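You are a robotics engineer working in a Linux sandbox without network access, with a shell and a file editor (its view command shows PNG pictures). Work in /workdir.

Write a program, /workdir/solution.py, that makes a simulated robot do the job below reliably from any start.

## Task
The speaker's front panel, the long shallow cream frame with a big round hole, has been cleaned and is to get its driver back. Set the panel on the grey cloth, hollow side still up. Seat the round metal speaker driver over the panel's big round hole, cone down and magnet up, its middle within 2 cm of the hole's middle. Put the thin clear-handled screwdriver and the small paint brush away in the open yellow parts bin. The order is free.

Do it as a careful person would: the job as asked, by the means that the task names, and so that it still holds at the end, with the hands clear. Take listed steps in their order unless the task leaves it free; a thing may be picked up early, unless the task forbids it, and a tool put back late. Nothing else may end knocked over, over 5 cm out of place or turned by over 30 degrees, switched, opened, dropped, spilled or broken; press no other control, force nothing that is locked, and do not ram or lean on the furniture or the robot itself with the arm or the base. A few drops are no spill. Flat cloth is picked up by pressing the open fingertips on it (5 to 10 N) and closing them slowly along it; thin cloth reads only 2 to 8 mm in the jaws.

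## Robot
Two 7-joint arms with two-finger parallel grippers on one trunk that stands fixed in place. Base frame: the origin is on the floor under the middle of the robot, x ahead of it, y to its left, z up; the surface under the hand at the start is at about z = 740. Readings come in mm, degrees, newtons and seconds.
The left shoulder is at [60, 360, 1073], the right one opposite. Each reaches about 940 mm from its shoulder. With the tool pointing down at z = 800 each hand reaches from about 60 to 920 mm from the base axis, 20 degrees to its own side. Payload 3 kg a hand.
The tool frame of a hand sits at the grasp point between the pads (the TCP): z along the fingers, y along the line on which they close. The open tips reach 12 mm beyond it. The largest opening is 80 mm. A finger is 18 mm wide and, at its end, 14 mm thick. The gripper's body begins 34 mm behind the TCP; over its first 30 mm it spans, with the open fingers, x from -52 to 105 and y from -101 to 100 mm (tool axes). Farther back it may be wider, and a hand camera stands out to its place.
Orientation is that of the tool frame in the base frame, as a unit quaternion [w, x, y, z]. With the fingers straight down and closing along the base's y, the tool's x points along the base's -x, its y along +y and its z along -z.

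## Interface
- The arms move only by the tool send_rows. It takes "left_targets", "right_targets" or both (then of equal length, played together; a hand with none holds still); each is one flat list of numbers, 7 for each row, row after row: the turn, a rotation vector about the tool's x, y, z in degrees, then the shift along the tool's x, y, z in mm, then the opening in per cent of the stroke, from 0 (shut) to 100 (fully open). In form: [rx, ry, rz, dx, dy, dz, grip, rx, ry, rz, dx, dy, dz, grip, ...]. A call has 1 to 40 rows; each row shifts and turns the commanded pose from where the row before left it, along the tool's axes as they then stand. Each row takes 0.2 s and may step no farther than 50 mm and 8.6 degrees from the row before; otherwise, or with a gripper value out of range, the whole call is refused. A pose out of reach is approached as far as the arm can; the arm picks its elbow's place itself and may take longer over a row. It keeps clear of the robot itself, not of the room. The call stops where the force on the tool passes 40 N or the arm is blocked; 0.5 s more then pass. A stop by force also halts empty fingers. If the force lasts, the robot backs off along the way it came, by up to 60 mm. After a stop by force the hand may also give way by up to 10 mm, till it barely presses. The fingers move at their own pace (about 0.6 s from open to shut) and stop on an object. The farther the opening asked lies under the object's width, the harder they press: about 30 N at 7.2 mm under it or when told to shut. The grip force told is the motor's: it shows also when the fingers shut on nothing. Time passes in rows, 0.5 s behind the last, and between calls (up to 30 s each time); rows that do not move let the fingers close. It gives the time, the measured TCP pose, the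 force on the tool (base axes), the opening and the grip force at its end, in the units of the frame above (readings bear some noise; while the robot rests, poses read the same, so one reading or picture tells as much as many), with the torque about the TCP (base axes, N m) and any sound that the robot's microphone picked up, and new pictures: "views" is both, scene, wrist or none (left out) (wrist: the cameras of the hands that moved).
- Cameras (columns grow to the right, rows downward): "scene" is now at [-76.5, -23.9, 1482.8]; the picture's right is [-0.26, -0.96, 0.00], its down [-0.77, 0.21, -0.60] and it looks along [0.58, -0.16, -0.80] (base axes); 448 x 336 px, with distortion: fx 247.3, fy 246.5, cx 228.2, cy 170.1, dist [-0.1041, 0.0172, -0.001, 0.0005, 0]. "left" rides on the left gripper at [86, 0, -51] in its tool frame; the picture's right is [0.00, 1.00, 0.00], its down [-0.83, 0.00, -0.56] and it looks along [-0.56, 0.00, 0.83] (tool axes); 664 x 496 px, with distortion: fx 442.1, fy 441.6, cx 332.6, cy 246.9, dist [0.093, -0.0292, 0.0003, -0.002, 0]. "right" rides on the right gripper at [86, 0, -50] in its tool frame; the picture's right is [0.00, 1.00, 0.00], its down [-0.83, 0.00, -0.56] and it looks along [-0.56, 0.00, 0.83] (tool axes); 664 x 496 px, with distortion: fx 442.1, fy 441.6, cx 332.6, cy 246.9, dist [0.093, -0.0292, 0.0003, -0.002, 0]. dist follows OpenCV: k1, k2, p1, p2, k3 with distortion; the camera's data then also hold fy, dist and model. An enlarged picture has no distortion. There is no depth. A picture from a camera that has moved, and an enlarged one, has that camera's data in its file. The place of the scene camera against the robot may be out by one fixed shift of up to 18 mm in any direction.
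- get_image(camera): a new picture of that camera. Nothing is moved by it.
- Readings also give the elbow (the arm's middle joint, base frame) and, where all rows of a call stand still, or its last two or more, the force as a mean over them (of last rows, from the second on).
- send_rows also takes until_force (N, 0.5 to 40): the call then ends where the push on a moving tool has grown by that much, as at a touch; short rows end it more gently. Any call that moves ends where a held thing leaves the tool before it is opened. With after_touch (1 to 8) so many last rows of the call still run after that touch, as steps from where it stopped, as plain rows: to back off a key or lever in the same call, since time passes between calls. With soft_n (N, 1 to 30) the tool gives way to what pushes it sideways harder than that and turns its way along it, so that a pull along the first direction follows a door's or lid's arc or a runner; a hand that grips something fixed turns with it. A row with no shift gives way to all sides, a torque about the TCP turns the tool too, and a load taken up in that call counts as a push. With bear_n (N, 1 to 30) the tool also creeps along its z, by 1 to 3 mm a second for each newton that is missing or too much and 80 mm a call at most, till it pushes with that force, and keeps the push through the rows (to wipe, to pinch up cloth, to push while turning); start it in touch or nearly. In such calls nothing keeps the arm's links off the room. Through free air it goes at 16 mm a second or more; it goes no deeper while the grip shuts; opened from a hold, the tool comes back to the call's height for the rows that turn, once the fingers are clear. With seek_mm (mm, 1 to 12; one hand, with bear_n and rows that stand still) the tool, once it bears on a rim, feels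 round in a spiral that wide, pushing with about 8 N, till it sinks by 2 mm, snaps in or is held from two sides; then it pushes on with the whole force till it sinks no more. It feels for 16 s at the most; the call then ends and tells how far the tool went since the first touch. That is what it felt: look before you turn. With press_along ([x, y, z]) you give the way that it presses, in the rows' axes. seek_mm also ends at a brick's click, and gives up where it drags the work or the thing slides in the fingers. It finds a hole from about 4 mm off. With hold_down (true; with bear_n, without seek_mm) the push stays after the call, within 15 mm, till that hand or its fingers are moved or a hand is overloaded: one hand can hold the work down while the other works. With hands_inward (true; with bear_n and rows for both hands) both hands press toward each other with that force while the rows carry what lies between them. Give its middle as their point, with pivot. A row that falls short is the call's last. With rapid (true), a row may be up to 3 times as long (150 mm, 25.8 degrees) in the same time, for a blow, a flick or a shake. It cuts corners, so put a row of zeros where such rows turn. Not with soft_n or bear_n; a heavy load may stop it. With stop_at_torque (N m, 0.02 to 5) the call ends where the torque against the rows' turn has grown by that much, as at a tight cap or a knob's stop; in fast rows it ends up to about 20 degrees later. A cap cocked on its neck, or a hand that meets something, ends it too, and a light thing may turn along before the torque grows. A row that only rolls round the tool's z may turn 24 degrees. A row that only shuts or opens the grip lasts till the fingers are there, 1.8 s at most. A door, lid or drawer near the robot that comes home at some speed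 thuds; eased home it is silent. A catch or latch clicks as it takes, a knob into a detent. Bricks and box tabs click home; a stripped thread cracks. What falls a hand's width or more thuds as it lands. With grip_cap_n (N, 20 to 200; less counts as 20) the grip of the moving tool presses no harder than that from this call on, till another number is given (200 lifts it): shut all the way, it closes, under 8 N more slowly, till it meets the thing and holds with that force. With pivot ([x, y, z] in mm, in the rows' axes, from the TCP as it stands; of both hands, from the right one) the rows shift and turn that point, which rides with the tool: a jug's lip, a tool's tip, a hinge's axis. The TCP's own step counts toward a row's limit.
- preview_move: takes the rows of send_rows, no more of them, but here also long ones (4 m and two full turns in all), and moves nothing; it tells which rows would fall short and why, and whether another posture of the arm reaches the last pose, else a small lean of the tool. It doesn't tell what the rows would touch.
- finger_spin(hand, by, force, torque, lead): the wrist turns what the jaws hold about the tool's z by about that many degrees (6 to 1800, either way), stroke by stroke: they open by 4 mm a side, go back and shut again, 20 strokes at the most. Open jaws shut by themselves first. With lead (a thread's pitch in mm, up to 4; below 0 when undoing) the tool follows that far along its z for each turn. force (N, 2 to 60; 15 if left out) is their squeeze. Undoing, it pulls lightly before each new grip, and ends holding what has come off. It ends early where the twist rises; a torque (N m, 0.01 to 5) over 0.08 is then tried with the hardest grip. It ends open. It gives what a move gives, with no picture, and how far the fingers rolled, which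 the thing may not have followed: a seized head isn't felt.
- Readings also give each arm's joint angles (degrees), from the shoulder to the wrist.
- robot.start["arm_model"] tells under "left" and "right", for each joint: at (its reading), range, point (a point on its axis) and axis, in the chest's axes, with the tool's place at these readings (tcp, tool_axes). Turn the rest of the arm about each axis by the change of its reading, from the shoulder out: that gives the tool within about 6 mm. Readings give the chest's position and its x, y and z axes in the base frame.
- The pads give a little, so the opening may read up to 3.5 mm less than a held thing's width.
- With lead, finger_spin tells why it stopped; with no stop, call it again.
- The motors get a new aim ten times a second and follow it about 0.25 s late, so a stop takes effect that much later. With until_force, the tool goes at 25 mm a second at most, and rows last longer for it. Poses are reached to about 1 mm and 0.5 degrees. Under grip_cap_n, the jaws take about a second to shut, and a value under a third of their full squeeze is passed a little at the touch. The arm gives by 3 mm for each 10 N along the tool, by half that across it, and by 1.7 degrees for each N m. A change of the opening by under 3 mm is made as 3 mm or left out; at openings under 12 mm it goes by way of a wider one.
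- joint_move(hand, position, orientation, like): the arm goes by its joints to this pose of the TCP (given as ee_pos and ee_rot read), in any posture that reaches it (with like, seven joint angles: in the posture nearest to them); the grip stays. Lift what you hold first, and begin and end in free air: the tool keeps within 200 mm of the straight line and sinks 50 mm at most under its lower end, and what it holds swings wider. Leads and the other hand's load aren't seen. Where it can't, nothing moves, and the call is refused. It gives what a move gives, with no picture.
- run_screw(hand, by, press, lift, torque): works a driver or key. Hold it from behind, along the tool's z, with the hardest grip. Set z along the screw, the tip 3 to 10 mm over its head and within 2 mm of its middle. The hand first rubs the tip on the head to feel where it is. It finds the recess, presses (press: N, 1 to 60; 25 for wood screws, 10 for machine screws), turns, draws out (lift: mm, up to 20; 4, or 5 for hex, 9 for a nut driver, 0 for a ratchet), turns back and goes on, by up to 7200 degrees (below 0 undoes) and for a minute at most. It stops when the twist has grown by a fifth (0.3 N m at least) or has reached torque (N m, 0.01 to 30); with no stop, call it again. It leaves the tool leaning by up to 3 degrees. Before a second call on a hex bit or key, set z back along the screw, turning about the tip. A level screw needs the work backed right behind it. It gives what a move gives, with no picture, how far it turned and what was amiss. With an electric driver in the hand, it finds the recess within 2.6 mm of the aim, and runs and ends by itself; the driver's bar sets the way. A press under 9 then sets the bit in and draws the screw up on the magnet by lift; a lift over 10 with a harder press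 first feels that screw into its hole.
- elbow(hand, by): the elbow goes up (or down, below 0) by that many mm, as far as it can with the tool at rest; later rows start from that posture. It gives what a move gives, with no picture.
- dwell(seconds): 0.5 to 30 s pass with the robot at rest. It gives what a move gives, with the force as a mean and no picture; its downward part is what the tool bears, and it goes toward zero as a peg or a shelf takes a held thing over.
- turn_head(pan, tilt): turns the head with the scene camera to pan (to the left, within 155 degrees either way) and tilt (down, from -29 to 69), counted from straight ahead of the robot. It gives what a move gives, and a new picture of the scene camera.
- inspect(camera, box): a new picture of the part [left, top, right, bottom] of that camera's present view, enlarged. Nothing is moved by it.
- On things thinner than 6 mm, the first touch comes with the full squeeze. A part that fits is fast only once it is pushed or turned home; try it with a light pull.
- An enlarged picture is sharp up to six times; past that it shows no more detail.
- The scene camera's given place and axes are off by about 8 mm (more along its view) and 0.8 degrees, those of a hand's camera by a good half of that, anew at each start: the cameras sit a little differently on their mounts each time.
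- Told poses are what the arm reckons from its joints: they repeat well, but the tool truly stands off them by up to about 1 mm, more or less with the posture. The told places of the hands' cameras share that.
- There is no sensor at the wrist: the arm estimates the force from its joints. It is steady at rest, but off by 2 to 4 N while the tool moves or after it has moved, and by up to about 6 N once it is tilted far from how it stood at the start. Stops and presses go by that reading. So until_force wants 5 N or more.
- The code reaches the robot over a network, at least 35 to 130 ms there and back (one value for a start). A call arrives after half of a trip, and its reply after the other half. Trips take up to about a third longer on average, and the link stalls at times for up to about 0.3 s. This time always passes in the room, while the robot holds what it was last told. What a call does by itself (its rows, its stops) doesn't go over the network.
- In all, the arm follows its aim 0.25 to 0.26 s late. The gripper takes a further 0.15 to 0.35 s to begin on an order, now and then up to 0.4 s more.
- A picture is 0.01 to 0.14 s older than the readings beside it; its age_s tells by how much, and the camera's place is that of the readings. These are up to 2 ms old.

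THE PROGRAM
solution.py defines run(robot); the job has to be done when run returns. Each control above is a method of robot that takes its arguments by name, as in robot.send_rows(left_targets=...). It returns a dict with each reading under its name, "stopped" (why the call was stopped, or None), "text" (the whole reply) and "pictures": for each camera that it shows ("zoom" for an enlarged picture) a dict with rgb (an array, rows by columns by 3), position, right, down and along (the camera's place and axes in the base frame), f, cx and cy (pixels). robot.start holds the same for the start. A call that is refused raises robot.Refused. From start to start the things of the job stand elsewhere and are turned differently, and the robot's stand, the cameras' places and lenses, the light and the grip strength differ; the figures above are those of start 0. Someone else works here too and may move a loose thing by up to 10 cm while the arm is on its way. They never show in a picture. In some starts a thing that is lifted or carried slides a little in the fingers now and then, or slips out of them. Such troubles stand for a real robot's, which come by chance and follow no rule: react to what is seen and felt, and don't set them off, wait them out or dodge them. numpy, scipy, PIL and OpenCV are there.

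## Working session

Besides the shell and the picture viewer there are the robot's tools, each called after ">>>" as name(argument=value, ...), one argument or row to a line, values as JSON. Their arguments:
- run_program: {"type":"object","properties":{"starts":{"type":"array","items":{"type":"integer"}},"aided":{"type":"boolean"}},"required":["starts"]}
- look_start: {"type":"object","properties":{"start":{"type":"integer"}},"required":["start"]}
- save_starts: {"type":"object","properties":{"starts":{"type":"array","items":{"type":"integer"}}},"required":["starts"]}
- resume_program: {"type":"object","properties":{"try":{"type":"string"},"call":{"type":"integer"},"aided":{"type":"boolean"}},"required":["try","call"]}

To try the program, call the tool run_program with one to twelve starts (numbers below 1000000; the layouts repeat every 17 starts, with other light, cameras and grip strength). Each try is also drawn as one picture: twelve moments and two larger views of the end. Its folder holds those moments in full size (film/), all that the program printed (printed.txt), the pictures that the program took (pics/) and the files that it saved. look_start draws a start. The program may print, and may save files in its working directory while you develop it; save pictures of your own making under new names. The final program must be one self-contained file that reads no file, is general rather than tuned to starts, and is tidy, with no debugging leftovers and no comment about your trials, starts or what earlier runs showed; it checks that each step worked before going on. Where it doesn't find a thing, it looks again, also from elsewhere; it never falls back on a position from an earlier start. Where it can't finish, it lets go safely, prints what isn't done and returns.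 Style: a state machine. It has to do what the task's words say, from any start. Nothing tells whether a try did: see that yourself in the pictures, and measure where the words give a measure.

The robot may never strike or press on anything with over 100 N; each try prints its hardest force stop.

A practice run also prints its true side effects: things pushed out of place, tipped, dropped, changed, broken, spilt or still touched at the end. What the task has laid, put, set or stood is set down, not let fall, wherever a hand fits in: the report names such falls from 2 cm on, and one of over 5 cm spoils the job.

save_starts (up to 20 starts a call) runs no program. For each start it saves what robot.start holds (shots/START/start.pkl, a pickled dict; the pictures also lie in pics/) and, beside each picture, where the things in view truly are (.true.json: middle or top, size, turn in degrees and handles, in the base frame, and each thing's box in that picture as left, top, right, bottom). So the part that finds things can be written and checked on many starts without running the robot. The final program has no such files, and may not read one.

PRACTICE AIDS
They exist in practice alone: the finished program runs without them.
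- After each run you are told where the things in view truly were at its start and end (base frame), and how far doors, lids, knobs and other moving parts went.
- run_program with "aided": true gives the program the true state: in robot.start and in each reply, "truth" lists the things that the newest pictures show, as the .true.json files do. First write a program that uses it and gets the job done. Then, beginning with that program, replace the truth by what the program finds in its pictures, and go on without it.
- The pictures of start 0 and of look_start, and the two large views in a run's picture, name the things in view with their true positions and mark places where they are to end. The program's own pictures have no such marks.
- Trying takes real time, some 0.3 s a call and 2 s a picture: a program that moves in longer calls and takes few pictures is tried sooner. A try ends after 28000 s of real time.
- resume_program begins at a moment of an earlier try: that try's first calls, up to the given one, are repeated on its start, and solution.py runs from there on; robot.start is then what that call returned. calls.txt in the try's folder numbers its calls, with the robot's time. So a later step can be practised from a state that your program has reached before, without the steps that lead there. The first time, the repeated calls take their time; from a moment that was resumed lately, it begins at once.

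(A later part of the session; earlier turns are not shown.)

View /workdir/pics/m0.png

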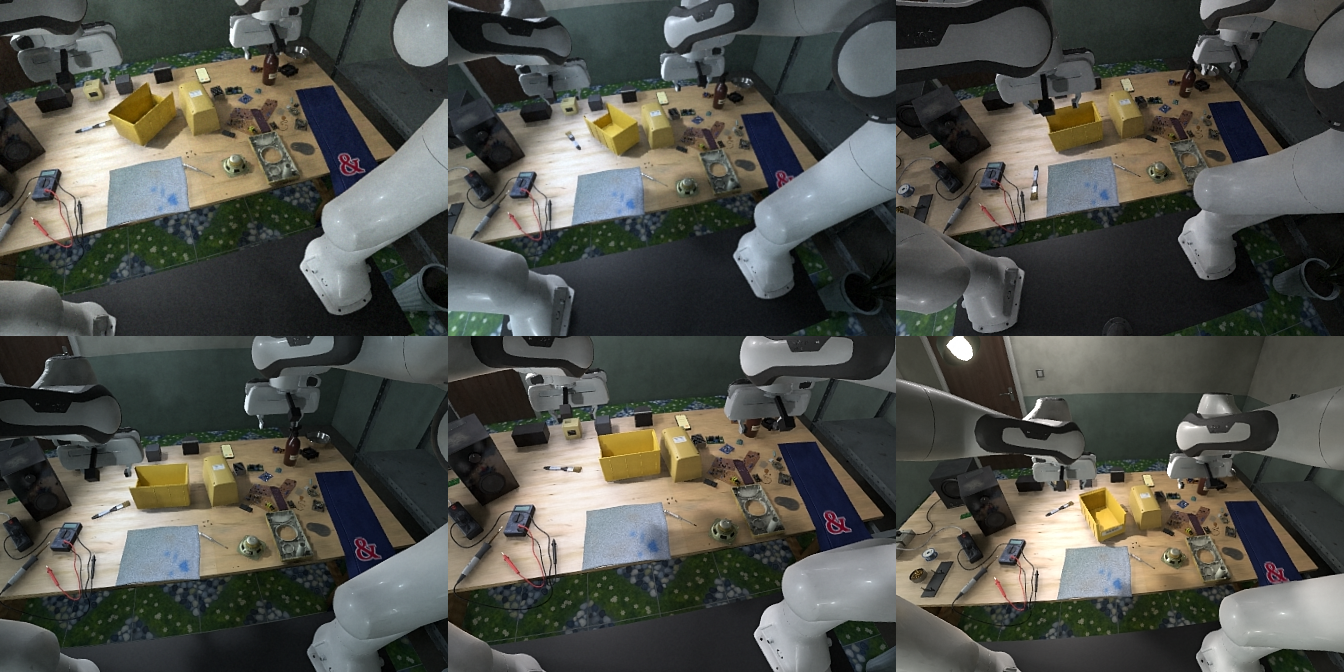

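View /workdir/pics/m1.png

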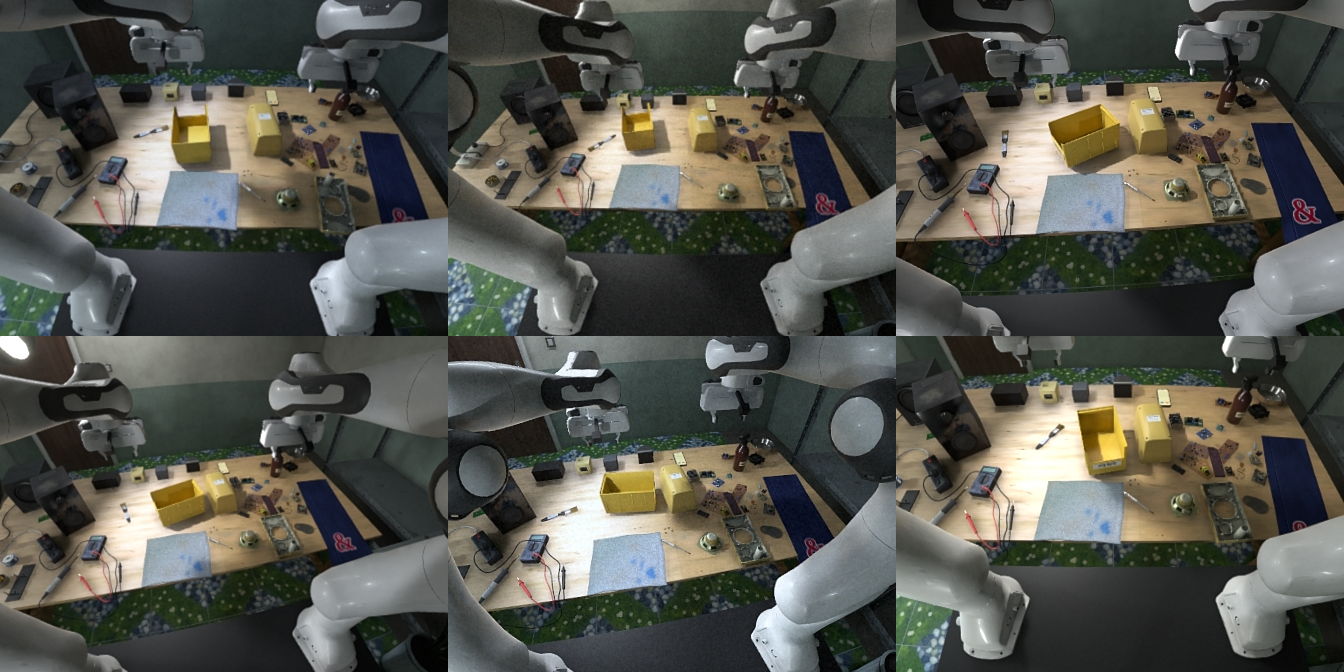

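View /workdir/pics/m2.png

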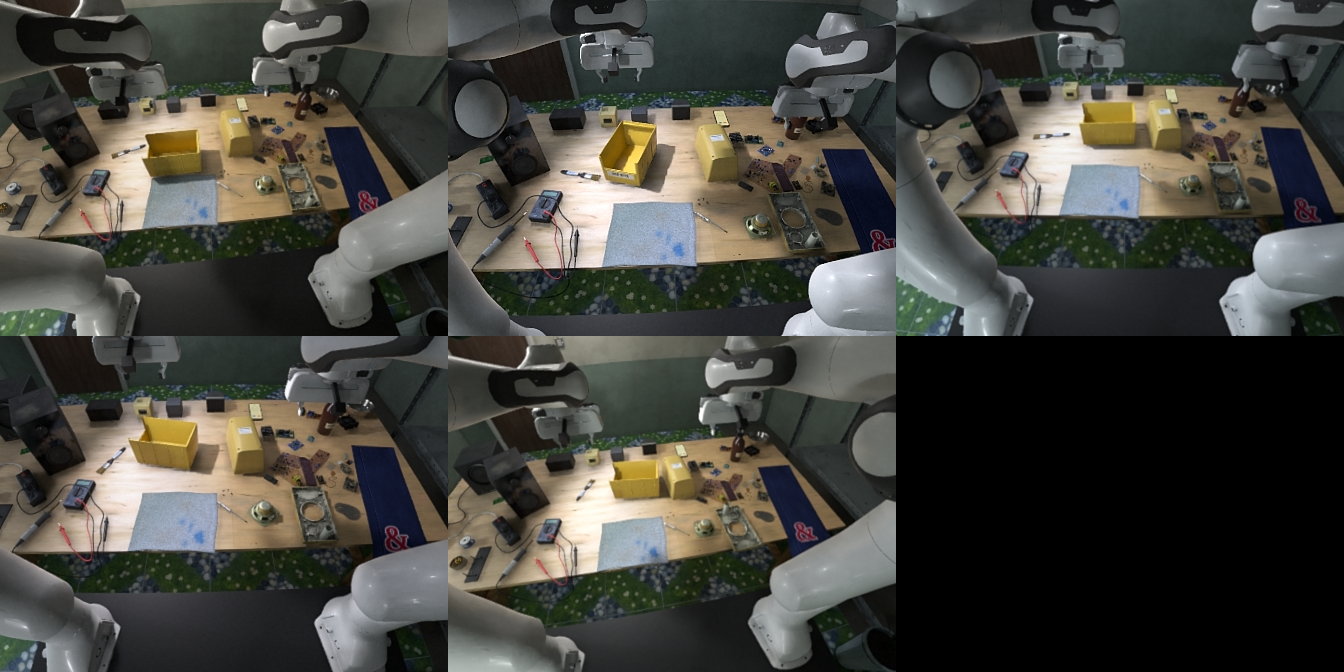

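```bash
mkdir -p /workdir/dev && cd /workdir && cat > dev/lib0.py <<'E'
import numpy as np, cv2, pickle, time
from scipy.spatial.transform import Rotation as Rot

def quat_to_mat(q):
    return Rot.from_quat([q[1], q[2], q[3], q[0]]).as_matrix()
def mat_to_quat(R):
    x,y,z,w = Rot.from_matrix(R).as_quat()
    return [float(w),float(x),float(y),float(z)]
def down(yaw=0.0, pitch=0.0, roll=0.0):
    return Rot.from_euler('z', yaw, degrees=True).as_matrix() @ np.diag([-1.,1.,-1.]) @ Rot.from_euler('YX',[pitch,roll],degrees=True).as_matrix()
class Rig:
    def __init__(s, robot):
        s.robot=robot; s.last=robot.start; s.grip={'left':100,'right':100}; s.n=0
    def pose(s,h):
        return np.array(s.last[h+'_ee_pos'],float), quat_to_mat(s.last[h+'_ee_rot'])
    def rows(s,h,p,R,step=40,turn=7.5):
        p0,R0=s.pose(h)
        rv=Rot.from_matrix(R0.T@R).as_rotvec()
        n=int(max(1,np.ceil(np.linalg.norm(p-p0)/step),np.ceil(np.degrees(np.linalg.norm(rv))/turn)))
        out=[];Rk=R0
        for k in range(n):
            out.append(list(np.degrees(rv/n))+list(Rk.T@(p-p0)/n)+[s.grip[h]])
            Rk=Rk@Rot.from_rotvec(rv/n).as_matrix()
        return out
    def go(s,h,p,R,step=40,turn=7.5,**kw):
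        p=np.array(p,float)
        rows=s.rows(h,p,R,step,turn)
        for i in range(0,len(rows),40):
            s.last=s.robot.send_rows(**{h+'_targets':[float(v) for r in rows[i:i+40] for v in r]},**kw)
            if s.last['stopped']: break
        p1,R1=s.pose(h)
        print('go',h,p.round(1),'err',(p1-p).round(1),round(np.degrees(Rot.from_matrix(R1.T@R).magnitude()),1),s.last['stopped'],'F',s.last[h+'_force'],'w',s.last[h+'_width'],'q',s.last[h+'_joint angles'],'t',s.last['clock'])
        return s.last
    def setgrip(s,h,g,**kw):
        s.grip[h]=g
        s.last=s.robot.send_rows(**{h+'_targets':[0,0,0,0,0,0,g]},**kw)
        print('grip',h,g,s.last[h+'_width'],s.last[h+'_grip_force'],s.last[h+'_force'],s.last['clock'])
    def shot(s,cam,tag):
        r=s.robot.get_image(camera=cam)
        pickle.dump({'pic':r['pictures'][cam],'truth':r.get('truth'),'last':{k:v for k,v in s.last.items() if k!='pictures'}},open(f'{tag}.pkl','wb'))
        cv2.imwrite(tag+'.png',r['pictures'][cam]['rgb'][:,:,::-1])
        return r
    def zoom(s,cam,box,tag):
        r=s.robot.inspect(camera=cam,box=box)
        pickle.dump({'pic':r['pictures']['zoom'],'truth':r.get('truth')},open(f'{tag}.pkl','wb'))
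        cv2.imwrite(tag+'.png',r['pictures']['zoom']['rgb'][:,:,::-1])
        return r
    def view(s,h,target,dist,yaw,pitch):
        R=down(yaw,pitch)
        along=R@np.array([-0.563,0,0.826])
        p=np.array(target)-along*dist-R@np.array([86,0,-51])
        return s.go(h,p,R)
E
cat > dev/ex1.py <<'E'
def run(robot):
    g=Rig(robot)
    print(robot.start.keys())
    T={t['name']:t for t in robot.start['truth']} if isinstance(robot.start['truth'],list) else None
    print(type(robot.start['truth']), str(robot.start['truth'])[:300])
    r=g.zoom('scene',[200,110,320,200],'z_panel'); print(r['text']); print({k:(v if k!='rgb' else v.shape) for k,v in r['pictures']['zoom'].items()})
    g.zoom('scene',[70,70,190,160],'z_bin')
    g.zoom('scene',[10,10,130,100],'z_hand')
    g.view('right',[475,-340,760],280,0,34); r=g.shot('right','panel_top'); print(r['text'])
    g.view('right',[475,-340,760],280,0,0); g.shot('right','panel_obl')
    g.view('right',[475,-340,760],280,90,-10); g.shot('right','panel_side')
    g.view('right',[477,-192,760],220,0,0); g.shot('right','driver_obl')
    g.view('right',[477,-192,760],220,0,34); g.shot('right','driver_top')
    g.view('right',[492,-53,745],220,0,34); g.shot('right','sd_top')
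    g.go('right',[500,-350,1100],down())
    g.view('left',[806,108,800],380,0,0); g.shot('left','bin_obl')
    g.view('left',[806,108,800],380,0,20); g.shot('left','bin_top')
    g.view('left',[861,350,745],220,0,0); g.shot('left','brush_obl')
    g.view('left',[466,141,745],420,0,34); g.shot('left','cloth_top')
    print(robot.preview_move(left_targets=[0,0,0,-700,0,0,100])['text'])
    print(robot.preview_move(left_targets=[0,0,0,-100,0,0,100]))
E
cat dev/lib0.py dev/ex1.py > solution.py
```

```text
(no output)
```

>>> run_program(
  starts=[0],
  aided=true,
)

```text
start 0: the program ran to its end; ended at 26 s after 26 calls; force stops 0; side effects: none; picture: runs/002_start0/film.png
truly, at the start (base frame, mm): speaker front panel middle [475.0, -340.0, 773.0], turned -90.0 degrees; grey cleaning cloth middle [466.0, 141.0, 742.0], its own corners [[347.0, 288.0, 743.0], [338.0, 8.0, 741.0], [579.0, -3.0, 743.0], [587.0, 277.0, 743.0]], 100% lying open; speaker driver middle [477.0, -192.0, 764.0], turned -84.0 degrees; front panel driver seat top [483.0, -340.0, 752.0], turned -90.0 degrees; clear tester screwdriver middle [492.0, -53.0, 745.0], turned 140.0 degrees; yellow parts bin middle [806.0, 108.0, 802.0], turned 44.0 degrees; small paint brush middle [861.0, 350.0, 745.0], turned 96.0 degrees; yellow charger board middle [630.0, -316.0, 751.0], turned -153.0 degrees; memory stick cap middle [630.0, -226.0, 746.0], turned -41.0 degrees; tan tone board middle [676.0, -295.0, 748.0], turned -137.0 degrees; maroon cover plate middle [685.0, -370.0, 746.0], turned -180.0 degrees; black memory stick middle [644.0, -210.0, 746.0], turned -41.0 degrees; small volume board middle [637.0, -415.0, 748.0], turned -177.0 degrees; copper wire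 loop middle [627.0, -457.0, 742.0], turned -90.0 degrees; brown amplifier board middle [754.0, -313.0, 746.0], turned -122.0 degrees; yellow speaker cabinet middle [794.0, -118.0, 797.0], turned -84.0 degrees
truly, at the end (base frame, mm): speaker front panel middle [475.0, -340.0, 773.0], turned -90.0 degrees; grey cleaning cloth middle [466.0, 141.0, 742.0], its own corners [[347.0, 288.0, 743.0], [338.0, 8.0, 741.0], [579.0, -3.0, 743.0], [587.0, 277.0, 743.0]], 100% lying open; speaker driver middle [477.0, -192.0, 764.0], turned -84.0 degrees; front panel driver seat top [483.0, -340.0, 752.0], turned -90.0 degrees; clear tester screwdriver middle [492.0, -53.0, 745.0], turned 140.0 degrees; yellow parts bin middle [806.0, 108.0, 802.0], turned 44.0 degrees; small paint brush middle [861.0, 350.0, 745.0], turned 96.0 degrees; driver screw middle [571.0, -26.0, 742.0], turned -77.0 degrees; yellow charger board middle [630.0, -316.0, 751.0], turned -153.0 degrees; driver screw middle [591.0, -29.0, 742.0], turned 173.0 degrees; driver screw middle [591.0, -44.0, 742.0], turned 48.0 degrees; small volume board middle [637.0, -415.0, 748.0], turned -177.0 degrees; driver screw middle [574.0, -58.0, 742.0], turned 103.0 degrees; copper wire loop middle [627.0, -457.0, 742.0], turned -90.0 degrees; memory stick cap middle [630.0, -226.0, 746.0], turned -41.0 degrees; maroon cover plate middle [685.0, -370.0, 746.0], turned -180.0 degrees
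truly, parts that move: tall subwoofer bass knob turns from 0 (shut) to 270 (open) degrees: 0 at the start, 0 to 0 on the way, 0 at the end; multimeter range dial turns from 0 (shut) to 338 (open) degrees: 0 at the start, 0 to 0 on the way, 0 at the end
t panel', 'centre': [475.0, -340.0, 773.0], 'size': [122.0, 232.0, 66.0], 'yaw': -90.0, 'tilt': 0, 'foot_top_z': [740.0, 806.0]}, {'name': 'grey cleaning cloth', 'centre': [466.0, 141.0, 742.0], 'corners': [[587.0, 277.0, 743.0], [347.0, 288.0, 743.0], [338.0, 8.0, 741.0], [579.0, -3.0, 743.0]], 'top_z': 744.0, 'own_corners': [[347.0, 288.0, 743.0], [338.0, 8.0, 741.0], [579.0, -3.0, 743.0], [587.0, 277.0, 743.0]], 'lies_open': 1.0}, {'name': 'speaker driver', 'centre': [477.0, -192.0, 764.0], 'size': [94.0, 94.0, 49.0], 'yaw': -84.0, 'tilt': 0, 'foot_top_z': [740.0, 789.0]}, {'name': 'front panel driver seat', 'top': [483.0, -340.0, 752.0], 'size': [92.0, 92.0], 'yaw': -90.0}, {'name': 'clear tester screwdriver', 'centre': [492.0, -53.0, 745.0], 'size': [12.0, 10.0, 135.0], 'yaw': 140.0, 'tilt': 93, 'foot_top_z': [736.0, 753.0]}, {'name': 'yellow parts bin', 'centre': [806.0, 108.0, 802.0], 'size': [150.0, 235.0, 125.0], 'yaw': 44.0, 'tilt': 0, 'foot_top_z': [740.0, 865.0], 'handles': [[885.0, 25.0, 805.0]]}, {'name': 'small paint brush', 'centre': [861.0, 350.0, 745.0], 'size': [170.0, 28.0, 10.0], 'yaw': 96.0, 'tilt': 0, 'foot_top_z': [740.0, 750.0]}, {'name': 'driver screw', 'centre': [571.0, -26.0, 742.0], 'size': [7.0, 7.0, 10.0], 'yaw': -77.0, 'tilt': 78, 'foot_top_z': [737.0, 748.0]}, {'name': 'yellow charger board', 'centre': [630.0, -316.0, 751.0], 'size': [50.0, 27.0, 17.0], 'yaw': -153.0, 'tilt': 0, 'foot_top_z': [743.0, 760.0]}, {'name': 'driver screw', 'centre': [591.0, -29.0, 742.0], 'size': [7.0, 7.0, 10.0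], 'yaw': 173.0, 'tilt': 78, 'foot_top_z': [737.0, 748.0]}, {'name': 'driver screw', 'centre': [591.0, -44.0, 742.0], 'size': [7.0, 7.0, 10.0], 'yaw': 48.0, 'tilt': 78, 'foot_top_z': [737.0, 748.0]}, {'name': 'small volume board', 'centre': [637.0, -415.0, 748.0], 'size': [44.0, 27.0, 16.0], 'yaw': -177.0, 'tilt': 0, 'foot_top_z': [740.0, 756.0]}, {'name': 'driver screw', 'centre': [574.0, -58.0, 742.0], 'size': [7.0, 7.0, 10.0], 'yaw': 103.0, 'tilt': 78, 'foot_top_z': [737.0, 748.0]}, {'name': 'memory stick cap', 'centre': [630.0, -226.0, 746.0], 'size': [23.0, 11.0, 19.0], 'yaw': -41.0, 'tilt': 90, 'foot_top_z': [740.0, 751.0]}, {'name': 'maroon cover plate', 'centre': [685.0, -370.0, 746.0], 'size': [152.0, 40.0, 7.0], 'yaw': -180.0, 'tilt': 2, 'foot_top_z': [740.0, 752.0]}, {'name': 'tan tone board', 'centre': [676.0, -295.0, 748.0], 'size': [163.0, 83.0, 16.0], 'yaw': -137.0, 'tilt': 0, 'foot_top_z': [740.0, 756.0]}], 'pictures': {}}
```

```bash
cd /workdir/runs/002_start0; ls -R . | head -80; cat printed.txt | cut -c1-900; cat calls.txt | cut -c1-200
```

```text
.:
bin_obl.pkl
bin_obl.png
bin_top.pkl
bin_top.png
brush_obl.pkl
brush_obl.png
calls.txt
cloth_top.pkl
cloth_top.png
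driver_obl.pkl
driver_obl.png
driver_top.pkl
driver_top.png
film
film.png
panel_obl.pkl
panel_obl.png
panel_side.pkl
panel_side.png
panel_top.pkl
panel_top.png
pics
printed.txt
sd_top.pkl
sd_top.png
solution.py
z_bin.pkl
z_bin.png
z_hand.pkl
z_hand.png
z_panel.pkl
z_panel.png

./film:
00_0s.png
01_0s.png
02_7s.png
03_7s.png
04_12s.png
05_12s.png
06_18s.png
07_18s.png
08_25s.png
09_25s.png
10_26s.png
11_26s.png

./pics:
000_left.json
000_left.png
000_right.json
000_right.png
000_scene.json
000_scene.png
001_zoom.json
001_zoom.png
002_zoom.json
002_zoom.png
003_zoom.json
003_zoom.png
005_right.json
005_right.png
007_right.json
007_right.png
010_right.json
010_right.png
012_right.json
012_right.png
015_right.json
015_right.png
017_right.json
017_right.png
021_left.json
021_left.png
023_left.json
023_left.png
025_left.json
025_left.png
028_left.json
dict_keys(['stopped', 'text', 'clock', 'left_ee_pos', 'left_ee_rot', 'left_force', 'left_ft_torque', 'left_width', 'left_grip_force', 'left_joint angles', 'left_elbow', 'right_ee_pos', 'right_ee_rot', 'right_force', 'right_ft_torque', 'right_width', 'right_grip_force', 'right_joint angles', 'right_elbow', 'chest position', 'chest axes', 'head pan, tilt', 'truth', 'pictures', 'arm_model'])
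<class 'list'> [{'name': 'speaker front panel', 'centre': [475.0, -340.0, 773.0], 'size': [122.0, 232.0, 66.0], 'yaw': -90.0, 'tilt': 0, 'foot_top_z': [740.0, 806.0]}, {'name': 'grey cleaning cloth', 'centre': [466.0, 141.0, 742.0], 'corners': [[587.0, 277.0, 743.0], [347.0, 288.0, 743.0], [338.0, 8.0, 741.0], [57
3.62 times; it has an f, cx and cy of its own
{'position': array([ -76.5,  -23.9, 1482.8]), 'right': array([-0.2634, -0.9647,  0.    ]), 'down': array([-0.7743,  0.2114, -0.5965]), 'along': array([ 0.5754, -0.1571, -0.8026]), 'f': 894.6, 'cx': 106.0, 'cy': 222.2, 'age_s': 0.045, 'rgb': (333, 448, 3)}
go right [ 516.4 -340.   949.5] err [ 0.3 -0.2  0.8] 0.2 None F [-0.4, -1.9, 0.4] w 79.9 q [2.3, 13.7, -0.4, 117.3, 1.3, 82.8, 1.3] t 1.9
taken
go right [ 403.4 -340.   940.3] err [-0.9 -0.2 -0.7] 0.3 None F [-0.3, 0.1, 0.4] w 79.9 q [2.9, -23.0, 0.4, 164.5, 0.3, 38.6, 3.3] t 3.8
go right [ 475.  -441.9  925.1] err [0.8 0.7 0.6] 0.4 None F [-0.1, 0.0, 1.2] w 79.9 q [16.7, -6.6, -30.6, 149.3, 10.0, 39.2, -111.9] t 7.1
go right [ 439.1 -192.   890.7] err [ 0.8  0.2 -0.5] 0.5 None F [-0.3, -0.9, 0.4] w 79.9 q [20.8, -2.5, 3.2, 153.3, -0.3, 29.4, 24.5] t 10.6
go right [ 518.7 -192.   889.5] err [0.2 0.  0.5] 0.3 None F [-0.5, -0.7, 1.2] w 79.9 q [15.7, 23.2, 0.9, 113.2, 9.2, 76.6, 11.6] t 12.3
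go right [533.7 -53.  874.5] err [ 1.4 -0.1 -0.5] 0.3 None F [0.1, -1.0, 1.3] w 79.9 q [22.8, 35.2, 5.9, 96.6, 12.5, 79.2, 23.0] t 13.8
go right [ 500. -350. 1100.] err [-1.3  0.4 -0.1] 0.4 None F [0.0, -0.7, 1.1] w 79.9 q [11.2, -20.5, -9.0, 135.8, -3.6, 64.3, 4.0] t 16.6
go left [ 678.1  108.  1062.9] err [-0.5 -0.3  1.5] 0.1 None F [0.0, 0.1, 0.2] w 79.9 q [13.9, 21.7, 9.9, 90.3, -3.9, 68.4, 24.5] t 18.4
go left [ 775.7  108.  1090.8] err [-37.    0.3 -10.7] 7.5 None F [-0.2, -0.5, -0.1] w 79.9 q [15.5, 51.6, 9.1, 36.7, -2.6, 103.6, 21.8] t 19.9
go left [823.1 350.  875.7] err [ 1.3 -1.1  0.2] 0.6 None F [0.2, 1.5, 0.4] w 79.9 q [-2.2, 52.7, 4.5, 66.9, -3.7, 60.5, 2.0] t 22.4
go left [ 506.7  141.  1074.5] err [ 0.9 -1.6 -1.4] 0.4 None F [0.2, 2.8, -0.7] w 79.9 q [8.7, 11.9, 13.6, 101.5, 9.8, 98.5, 21.8] t 25.4
left hand would fall short: row 1 (row 1: the arm is stretched; short by 466.0 mm and 0.0 degrees; no clear posture reaches the last pose from here)
{'stopped': None, 'text': 'every row is in reach', 'every row is in reach': '', 'truth': [{'name': 'speaker front panel', 'centre': [475.0, -340.0, 773.0], 'size': [122.0, 232.0, 66.0], 'yaw': -90.0, 'tilt': 0, 'foot_top_z': [740.0, 806.0]}, {'name': 'grey cleaning cloth', 'centre': [466.0, 141.0, 742.0], 'corners': [[587.0, 277.0, 743.0], [347.0, 288.0, 743.0], [338.0, 8.0, 741.0], [579.0, -3.0, 743.0]], 'top_z': 744.0, 'own_corners': [[347.0, 288.0, 743.0], [338.0, 8.0, 741.0], [579.0, -3.0, 743.0], [587.0, 277.0, 743.0]], 'lies_open': 1.0}, {'name': 'speaker driver', 'centre': [477.0, -192.0, 764.0], 'size': [94.0, 94.0, 49.0], 'yaw': -84.0, 'tilt': 0, 'foot_top_z': [740.0, 789.0]}, {'name': 'front panel driver seat', 'top': [483.0, -340.0, 752.0], 'size': [92.0, 92.0], 'yaw': -90.0}, {'name': 'clear tester screwdriver',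 'centre': [492.0, -53.0, 745.0], 'size': [12.0, 10.0, 135.0], 'y
1 0.1 s inspect
2 0.2 s inspect
3 0.3 s inspect
4 1.9 s send_rows
5 2.0 s get_image
6 3.8 s send_rows
7 3.9 s get_image
8 7.1 s send_rows
9 7.2 s get_image
10 10.6 s send_rows
11 10.7 s get_image
12 12.3 s send_rows
13 12.4 s get_image
14 13.8 s send_rows
15 13.9 s get_image
16 16.6 s send_rows
17 18.4 s send_rows
18 18.5 s get_image
19 19.9 s send_rows
20 20.0 s get_image
21 22.4 s send_rows
22 22.5 s get_image
23 25.4 s send_rows
24 25.5 s get_image
25 25.6 s preview_move
26 25.7 s preview_move
```

```bash
cd /workdir; cat > dev/mont.py <<'E'
import sys
from PIL import Image
out=sys.argv[1]; cols=int(sys.argv[2]); fs=sys.argv[3:]
ims=[Image.open(f).convert('RGB') for f in fs]
w=max(i.width for i in ims);h=max(i.height for i in ims)
W=Image.new('RGB',(w*cols,h*((len(ims)+cols-1)//cols)))
for i,im in enumerate(ims): W.paste(im,(w*(i%cols),h*(i//cols)))
if W.width>2000: W=W.resize((2000,int(W.height*2000/W.width)),Image.LANCZOS)
W.save(out)
E
cd runs/002_start0; python3 ../../dev/mont.py /workdir/pics/a.png 2 panel_top.png panel_obl.png panel_side.png driver_obl.png; python3 ../../dev/mont.py /workdir/pics/b.png 2 driver_top.png sd_top.png bin_obl.png bin_top.png;  python3 ../../dev/mont.py /workdir/pics/c.png 3 brush_obl.png cloth_top.png z_panel.png z_bin.png z_hand.png
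```

```text
(no output)
```

View /workdir/pics/a.png

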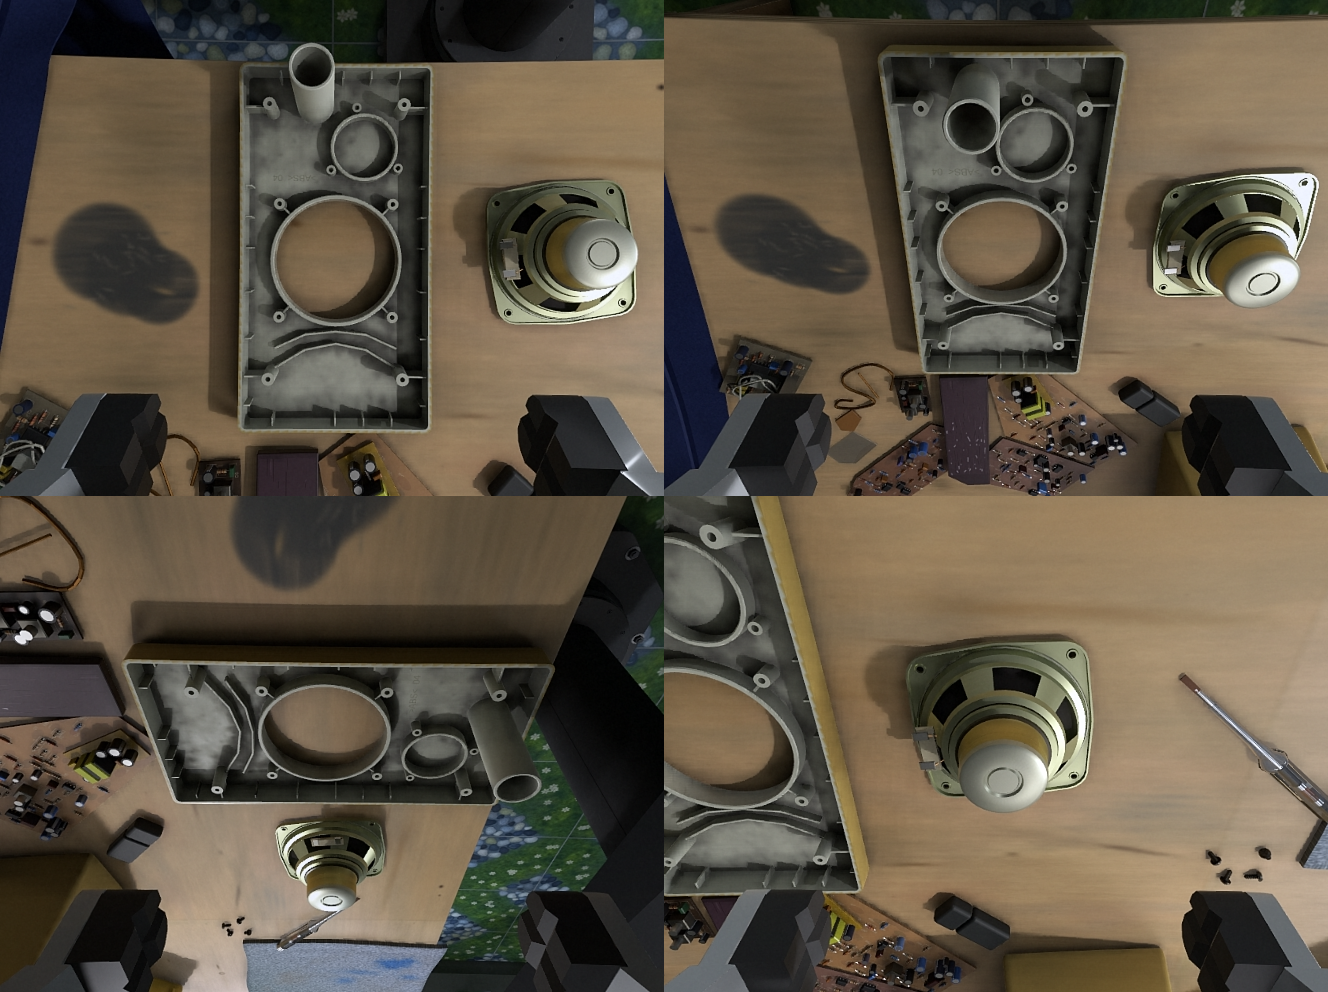

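View /workdir/pics/b.png

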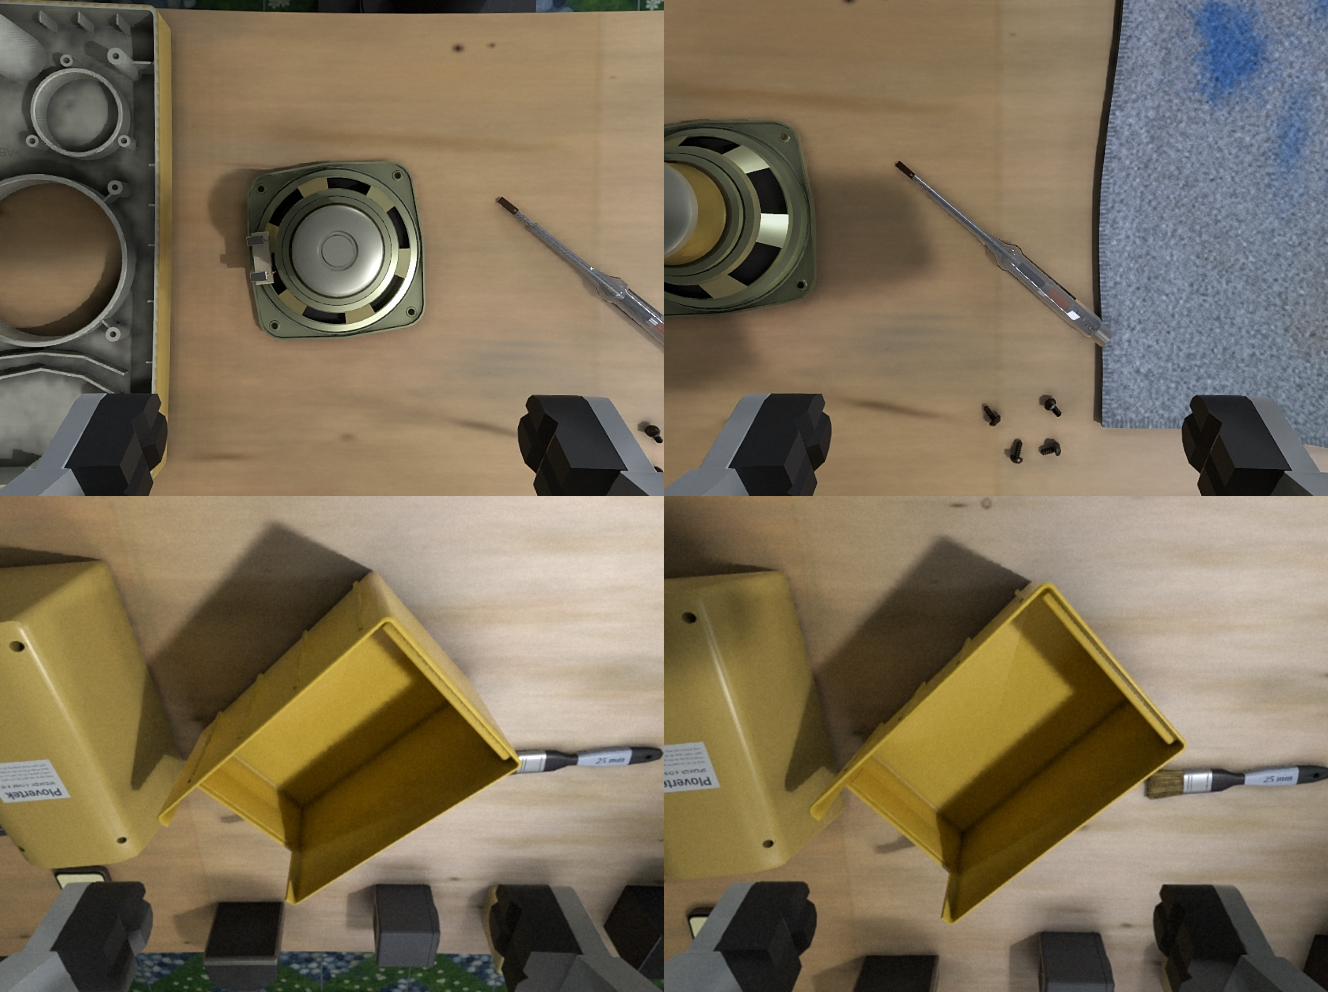

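View /workdir/pics/c.png

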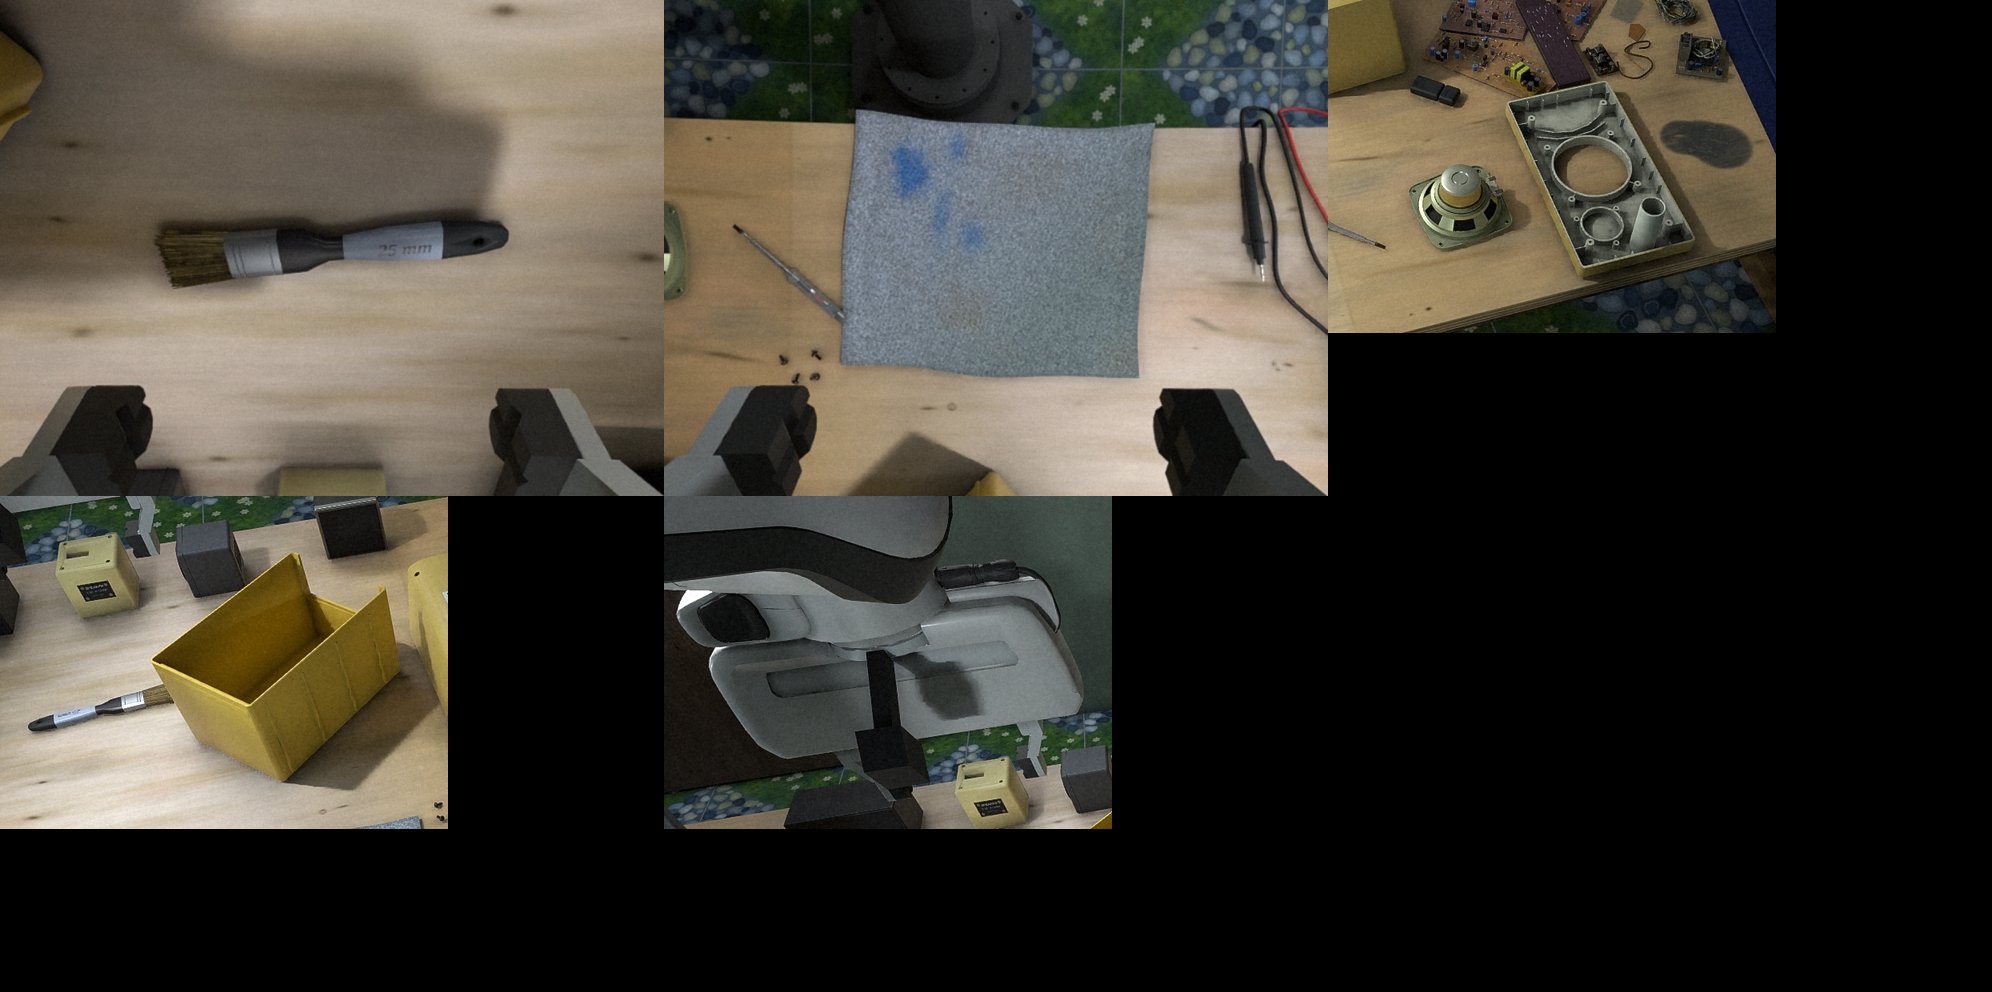

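```bash
cd /workdir; cat > dev/ex2.py <<'E'
def truth(r,name):
    for t in r.get('truth') or []:
        if t['name']==name: return t
def run(robot):
    g=Rig(robot)
    def tell(cam,tag,names):
        r=g.shot(cam,tag)
        for n in names: print('   TRUE',tag,truth(r,n))
    # start 3: sd (492,-53) dir 50, bin (773,136) yaw 177, brush (713,365) 116
    g.grip['left']=45
    R=down(50)
    g.go('left',[500,-44,900],R); tell('left','sd0',['clear tester screwdriver'])
    g.go('left',[500,-44,770],R)
    g.go('left',[500,-44,745],R,step=5,until_force=6)
    p,_=g.pose('left'); g.go('left',p+[0,0,1.5],R)
    g.setgrip('left',0); tell('left','sd1',['clear tester screwdriver'])
    g.go('left',[500,-44,920],R,step=25); tell('left','sd2',['clear tester screwdriver'])
    R=down(-93)
    g.go('left',[773,136,920],R)
    g.go('left',[773,136,850],R)
    g.go('left',[773,136,820],R,step=5,until_force=6)
    p,_=g.pose('left'); g.go('left',p+[0,0,4],R); tell('left','sd3',['clear tester screwdriver','yellow parts bin'])
    g.zoom('scene',[110,70,230,160],'z_bin')
    g.setgrip('left',45)
    g.go('left',[773,136,950],R); tell('left','sd4',['clear tester screwdriver'])
    R=down(-64); g.grip['left']=60
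    g.go('left',[713,365,950],R); tell('left','br0',['small paint brush'])
    g.go('left',[713,365,753],R,step=20)
    g.setgrip('left',0); tell('left','br1',['small paint brush'])
    g.go('left',[713,365,920],R,step=25); tell('left','br2',['small paint brush'])
    R=down(-93)
    g.go('left',[773,136,920],R)
    g.go('left',[773,136,838],R,step=20)
    g.setgrip('left',60)
    g.go('left',[773,136,950],R); tell('left','br4',['small paint brush'])
    g.go('left',[500,400,1100],down())
    # panel by tube
    R=down(80)
    tube=np.array([475-87,-340-11,790.])
    g.go('right',tube+[0,0,120],R); tell('right','p0',['speaker front panel'])
    g.go('right',tube,R,step=20)
    g.setgrip('right',0); tell('right','p1',['speaker front panel'])
    g.go('right',tube+[0,0,80],R,step=15); tell('right','p2',['speaker front panel'])
    print(robot.dwell(seconds=1)['text'])
    R=down(170)
    t2=np.array([466+11,141-87,790.])
    g.go('right',t2+[0,0,80],R,step=25,turn=5); tell('right','p3',['speaker front panel'])
    g.go('right',t2+[0,0,20],R,step=15)
    g.go('right',t2+[0,0,-5],R,step=4,until_force=6); tell('right','p4',['speaker front panel'])
    g.setgrip('right',100)
    g.go('right',t2+[0,0,120],R); tell('right','p5',['speaker front panel','grey cleaning cloth'])
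    R=down(141-90)
    g.go('right',[440,-191,900],R); tell('right','d0',['speaker driver'])
    g.go('right',[440,-191,781],R,step=20)
    g.setgrip('right',0); tell('right','d1',['speaker driver'])
    g.go('right',[440,-191,881],R,step=15); tell('right','d2',['speaker driver'])
    print(robot.dwell(seconds=1)['text'])
    r=g.shot('scene','s1'); seat=truth(r,'front panel driver seat'); print(seat)
    R=down(90+((seat['yaw']+45)%90-45))
    s=np.array(seat['top'])
    g.go('right',[s[0],s[1],881],R); tell('right','d3',['speaker driver'])
    g.go('right',[s[0],s[1],820],R,step=15); tell('right','d4',['speaker driver'])
    g.go('right',[s[0],s[1],785],R,step=4,until_force=6); tell('right','d5',['speaker driver'])
    g.setgrip('right',100)
    g.go('right',[s[0],s[1],950],R); tell('right','d6',['speaker driver','speaker front panel'])
E
cat dev/lib0.py dev/ex2.py > solution.py
```

```text
(no output)
```

>>> run_program(
  starts=[3],
  aided=true,
)

```text
start 3: the program ran to its end; ended at 80 s after 65 calls; force stops 0; side effects: tester was dropped, not set down; clear tester screwdriver was let fall 7 cm into its place; small paint brush was let fall 4 cm into its place; picture: runs/003_start3/film.png
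truly, at the start (base frame, mm): speaker front panel middle [475.0, -340.0, 773.0], turned -90.0 degrees; grey cleaning cloth middle [466.0, 141.0, 742.0], its own corners [[347.0, 288.0, 743.0], [338.0, 8.0, 741.0], [579.0, -3.0, 743.0], [587.0, 277.0, 743.0]], 100% lying open; speaker driver middle [440.0, -191.0, 764.0], turned 141.0 degrees; front panel driver seat top [483.0, -340.0, 752.0], turned -90.0 degrees; clear tester screwdriver middle [492.0, -53.0, 745.0], turned 140.0 degrees; yellow parts bin middle [773.0, 136.0, 802.0], turned 177.0 degrees; small paint brush middle [713.0, 365.0, 745.0], turned 116.0 degrees; black test probe middle [439.0, 380.0, 747.0], turned -83.0 degrees; black test lead middle [410.0, 418.0, 742.0]; yellow charger board middle [630.0, -316.0, 751.0], turned -153.0 degrees; red test lead middle [406.0, 444.0, 743.0]; memory stick cap middle [630.0, -226.0, 746.0], turned -41.0 degrees; black lead plug middle [519.0, 494.0, 774.0], turned -99.0 degrees; red lead plug middle [534.0, 492.0, 774.0], turned -99.0 degrees; black memory stick middle [644.0, -210.0, 746.0], turned -41.0 degrees; driver screw middle [571.0, -26.0, 742.0], turned -77.0 degrees
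truly, at the end (base frame, mm): speaker front panel middle [458.0, 146.0, 777.0], turned 6.0 degrees; grey cleaning cloth middle [466.0, 141.0, 742.0], its own corners [[347.0, 288.0, 743.0], [338.0, 8.0, 741.0], [579.0, -3.0, 743.0], [587.0, 277.0, 743.0]], 100% lying open; speaker driver middle [458.0, 156.0, 781.0], turned -174.0 degrees; front panel driver seat top [457.0, 154.0, 756.0], turned 6.0 degrees; clear tester screwdriver middle [787.0, 149.0, 749.0], turned 175.0 degrees; yellow parts bin middle [773.0, 136.0, 803.0], turned 177.0 degrees; small paint brush middle [722.0, 383.0, 745.0], turned 110.0 degrees; driver screw middle [571.0, -26.0, 742.0], turned -77.0 degrees; black test probe middle [439.0, 380.0, 747.0], turned -83.0 degrees; driver screw middle [591.0, -29.0, 742.0], turned 173.0 degrees; driver screw middle [591.0, -44.0, 742.0], turned 48.0 degrees; driver screw middle [574.0, -58.0, 742.0], turned 103.0 degrees; black test lead middle [410.0, 418.0, 742.0]; black lead plug middle [519.0, 494.0, 774.0], turned -99.0 degrees; red lead plug middle [534.0, 492.0, 774.0], turned -99.0 degrees; tall subwoofer bass knob middle [727.0, 619.0, 945.0], turned to 0.0 degrees (shut 0.0, open 270.0)
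truly, parts that move: tall subwoofer bass knob turns from 0 (shut) to 270 (open) degrees: 0 at the start, 0 to 0 on the way, 0 at the end; multimeter range dial turns from 0 (shut) to 338 (open) degrees: 0 at the start, 0 to 0 on the way, 0 at the end
, 'size': [94.0, 94.0, 49.0], 'yaw': 141.0, 'tilt': 0, 'foot_top_z': [840.0, 888.0]}
clock: 70.7
left_ee_pos: [500.2, 398.8, 1101.2]
left_ee_rot: [-0.001, 0.001, 1.0, 0.0]
left_force: [-0.2, 0.7, -0.3]
left_mean force: [-0.25, 0.69, -0.32]
left_ft_torque: [0.09, -0.02, -0.22]
left_width: 47.9
left_grip_force: 0.1
left_joint angles: [-28.2, -21.0, 21.1, 134.8, 8.1, 65.2, -11.9]
left_elbow: [36.9, 314.0, 1395.9]
right_ee_pos: [440.0, -190.9, 881.4]
right_ee_rot: [-0.001, -0.431, 0.902, 0.001]
right_force: [0.5, 1.4, -4.1]
right_mean force: [0.57, 1.35, -4.08]
right_ft_torque: [-0.31, 0.09, -0.11]
right_width: 40.7
right_grip_force: 19.8
right_joint angles: [33.1, -0.9, -9.1, 153.3, -0.2, 27.8, -27.0]
right_elbow: [130.8, -329.1, 1389.9]
chest position: [0.1, 0.1, 1073.0]
chest axes: [[1.0, 0.0, 0.0], [0.0, 1.0, 0.0], [0.0, 0.0, 1.0]]
head pan, tilt: [-8.1, 44.1]
{'name': 'front panel driver seat', 'top': [457.0, 155.0, 756.0], 'size': [92.0, 92.0], 'yaw': 6.0}
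go right [457. 155. 881.] err [ 0.   0.9 -0.2] 0.2 None F [-0.7, 2.0, -3.0] w 40.5 q [47.4, 31.0, 5.4, 104.3, -3.8, 44.7, -41.1] t 73.3
   TRUE d3 {'name': 'speaker driver', 'centre': [457.0, 157.0, 861.0], 'size': [94.0, 94.0, 49.0], 'yaw': -174.0, 'tilt': 0, 'foot_top_z': [837.0, 886.0]}
go right [457. 155. 820.] err [ 0.  -0.5  0.1] 0.2 None F [-0.6, 1.5, -3.0] w 40.5 q [47.5, 37.4, 5.1, 103.9, -4.9, 38.9, -40.5] t 74.9
   TRUE d4 {'name': 'speaker driver', 'centre': [457.0, 155.0, 801.0], 'size': [94.0, 94.0, 49.0], 'yaw': -174.0, 'tilt': 0, 'foot_top_z': [776.0, 825.0]}
go right [457. 155. 785.] err [ 0.7  0.5 15.8] 0.2 stopped in row 7 (right hand): the force on the tool changed by as much as was asked; the commanded pose now lies on the row's line, as far along as the tool got F [-1.1, 1.2, -1.3] w 40.5 q [47.5, 39.8, 5.1, 103.1, -5.3, 37.3, -40.3] t 77.0
   TRUE d5 {'name': 'speaker driver', 'centre': [458.0, 156.0, 781.0], 'size': [94.0, 94.0, 49.0], 'yaw': -174.0, 'tilt': 0, 'foot_top_z': [757.0, 806.0]}
grip right 100 80.0 0.1 [-1.4, 1.4, -0.3] 78.2
go right [457. 155. 950.] err [-1.2 -0.5  0.6] 0.6 None F [-1.2, 1.8, -2.6] w 80.0 q [45.9, 24.6, 7.3, 103.2, -4.3, 52.2, -41.1] t 79.6
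   TRUE d6 {'name': 'speaker driver', 'centre': [458.0, 156.0, 781.0], 'size': [94.0, 94.0, 49.0], 'yaw': -174.0, 'tilt': 0, 'foot_top_z': [757.0, 806.0]}
   TRUE d6 {'name': 'speaker front panel', 'centre': [458.0, 146.0, 777.0], 'size': [122.0, 232.0, 66.0], 'yaw': 6.0, 'tilt': 0, 'foot_top_z': [744.0, 810.0]}
```

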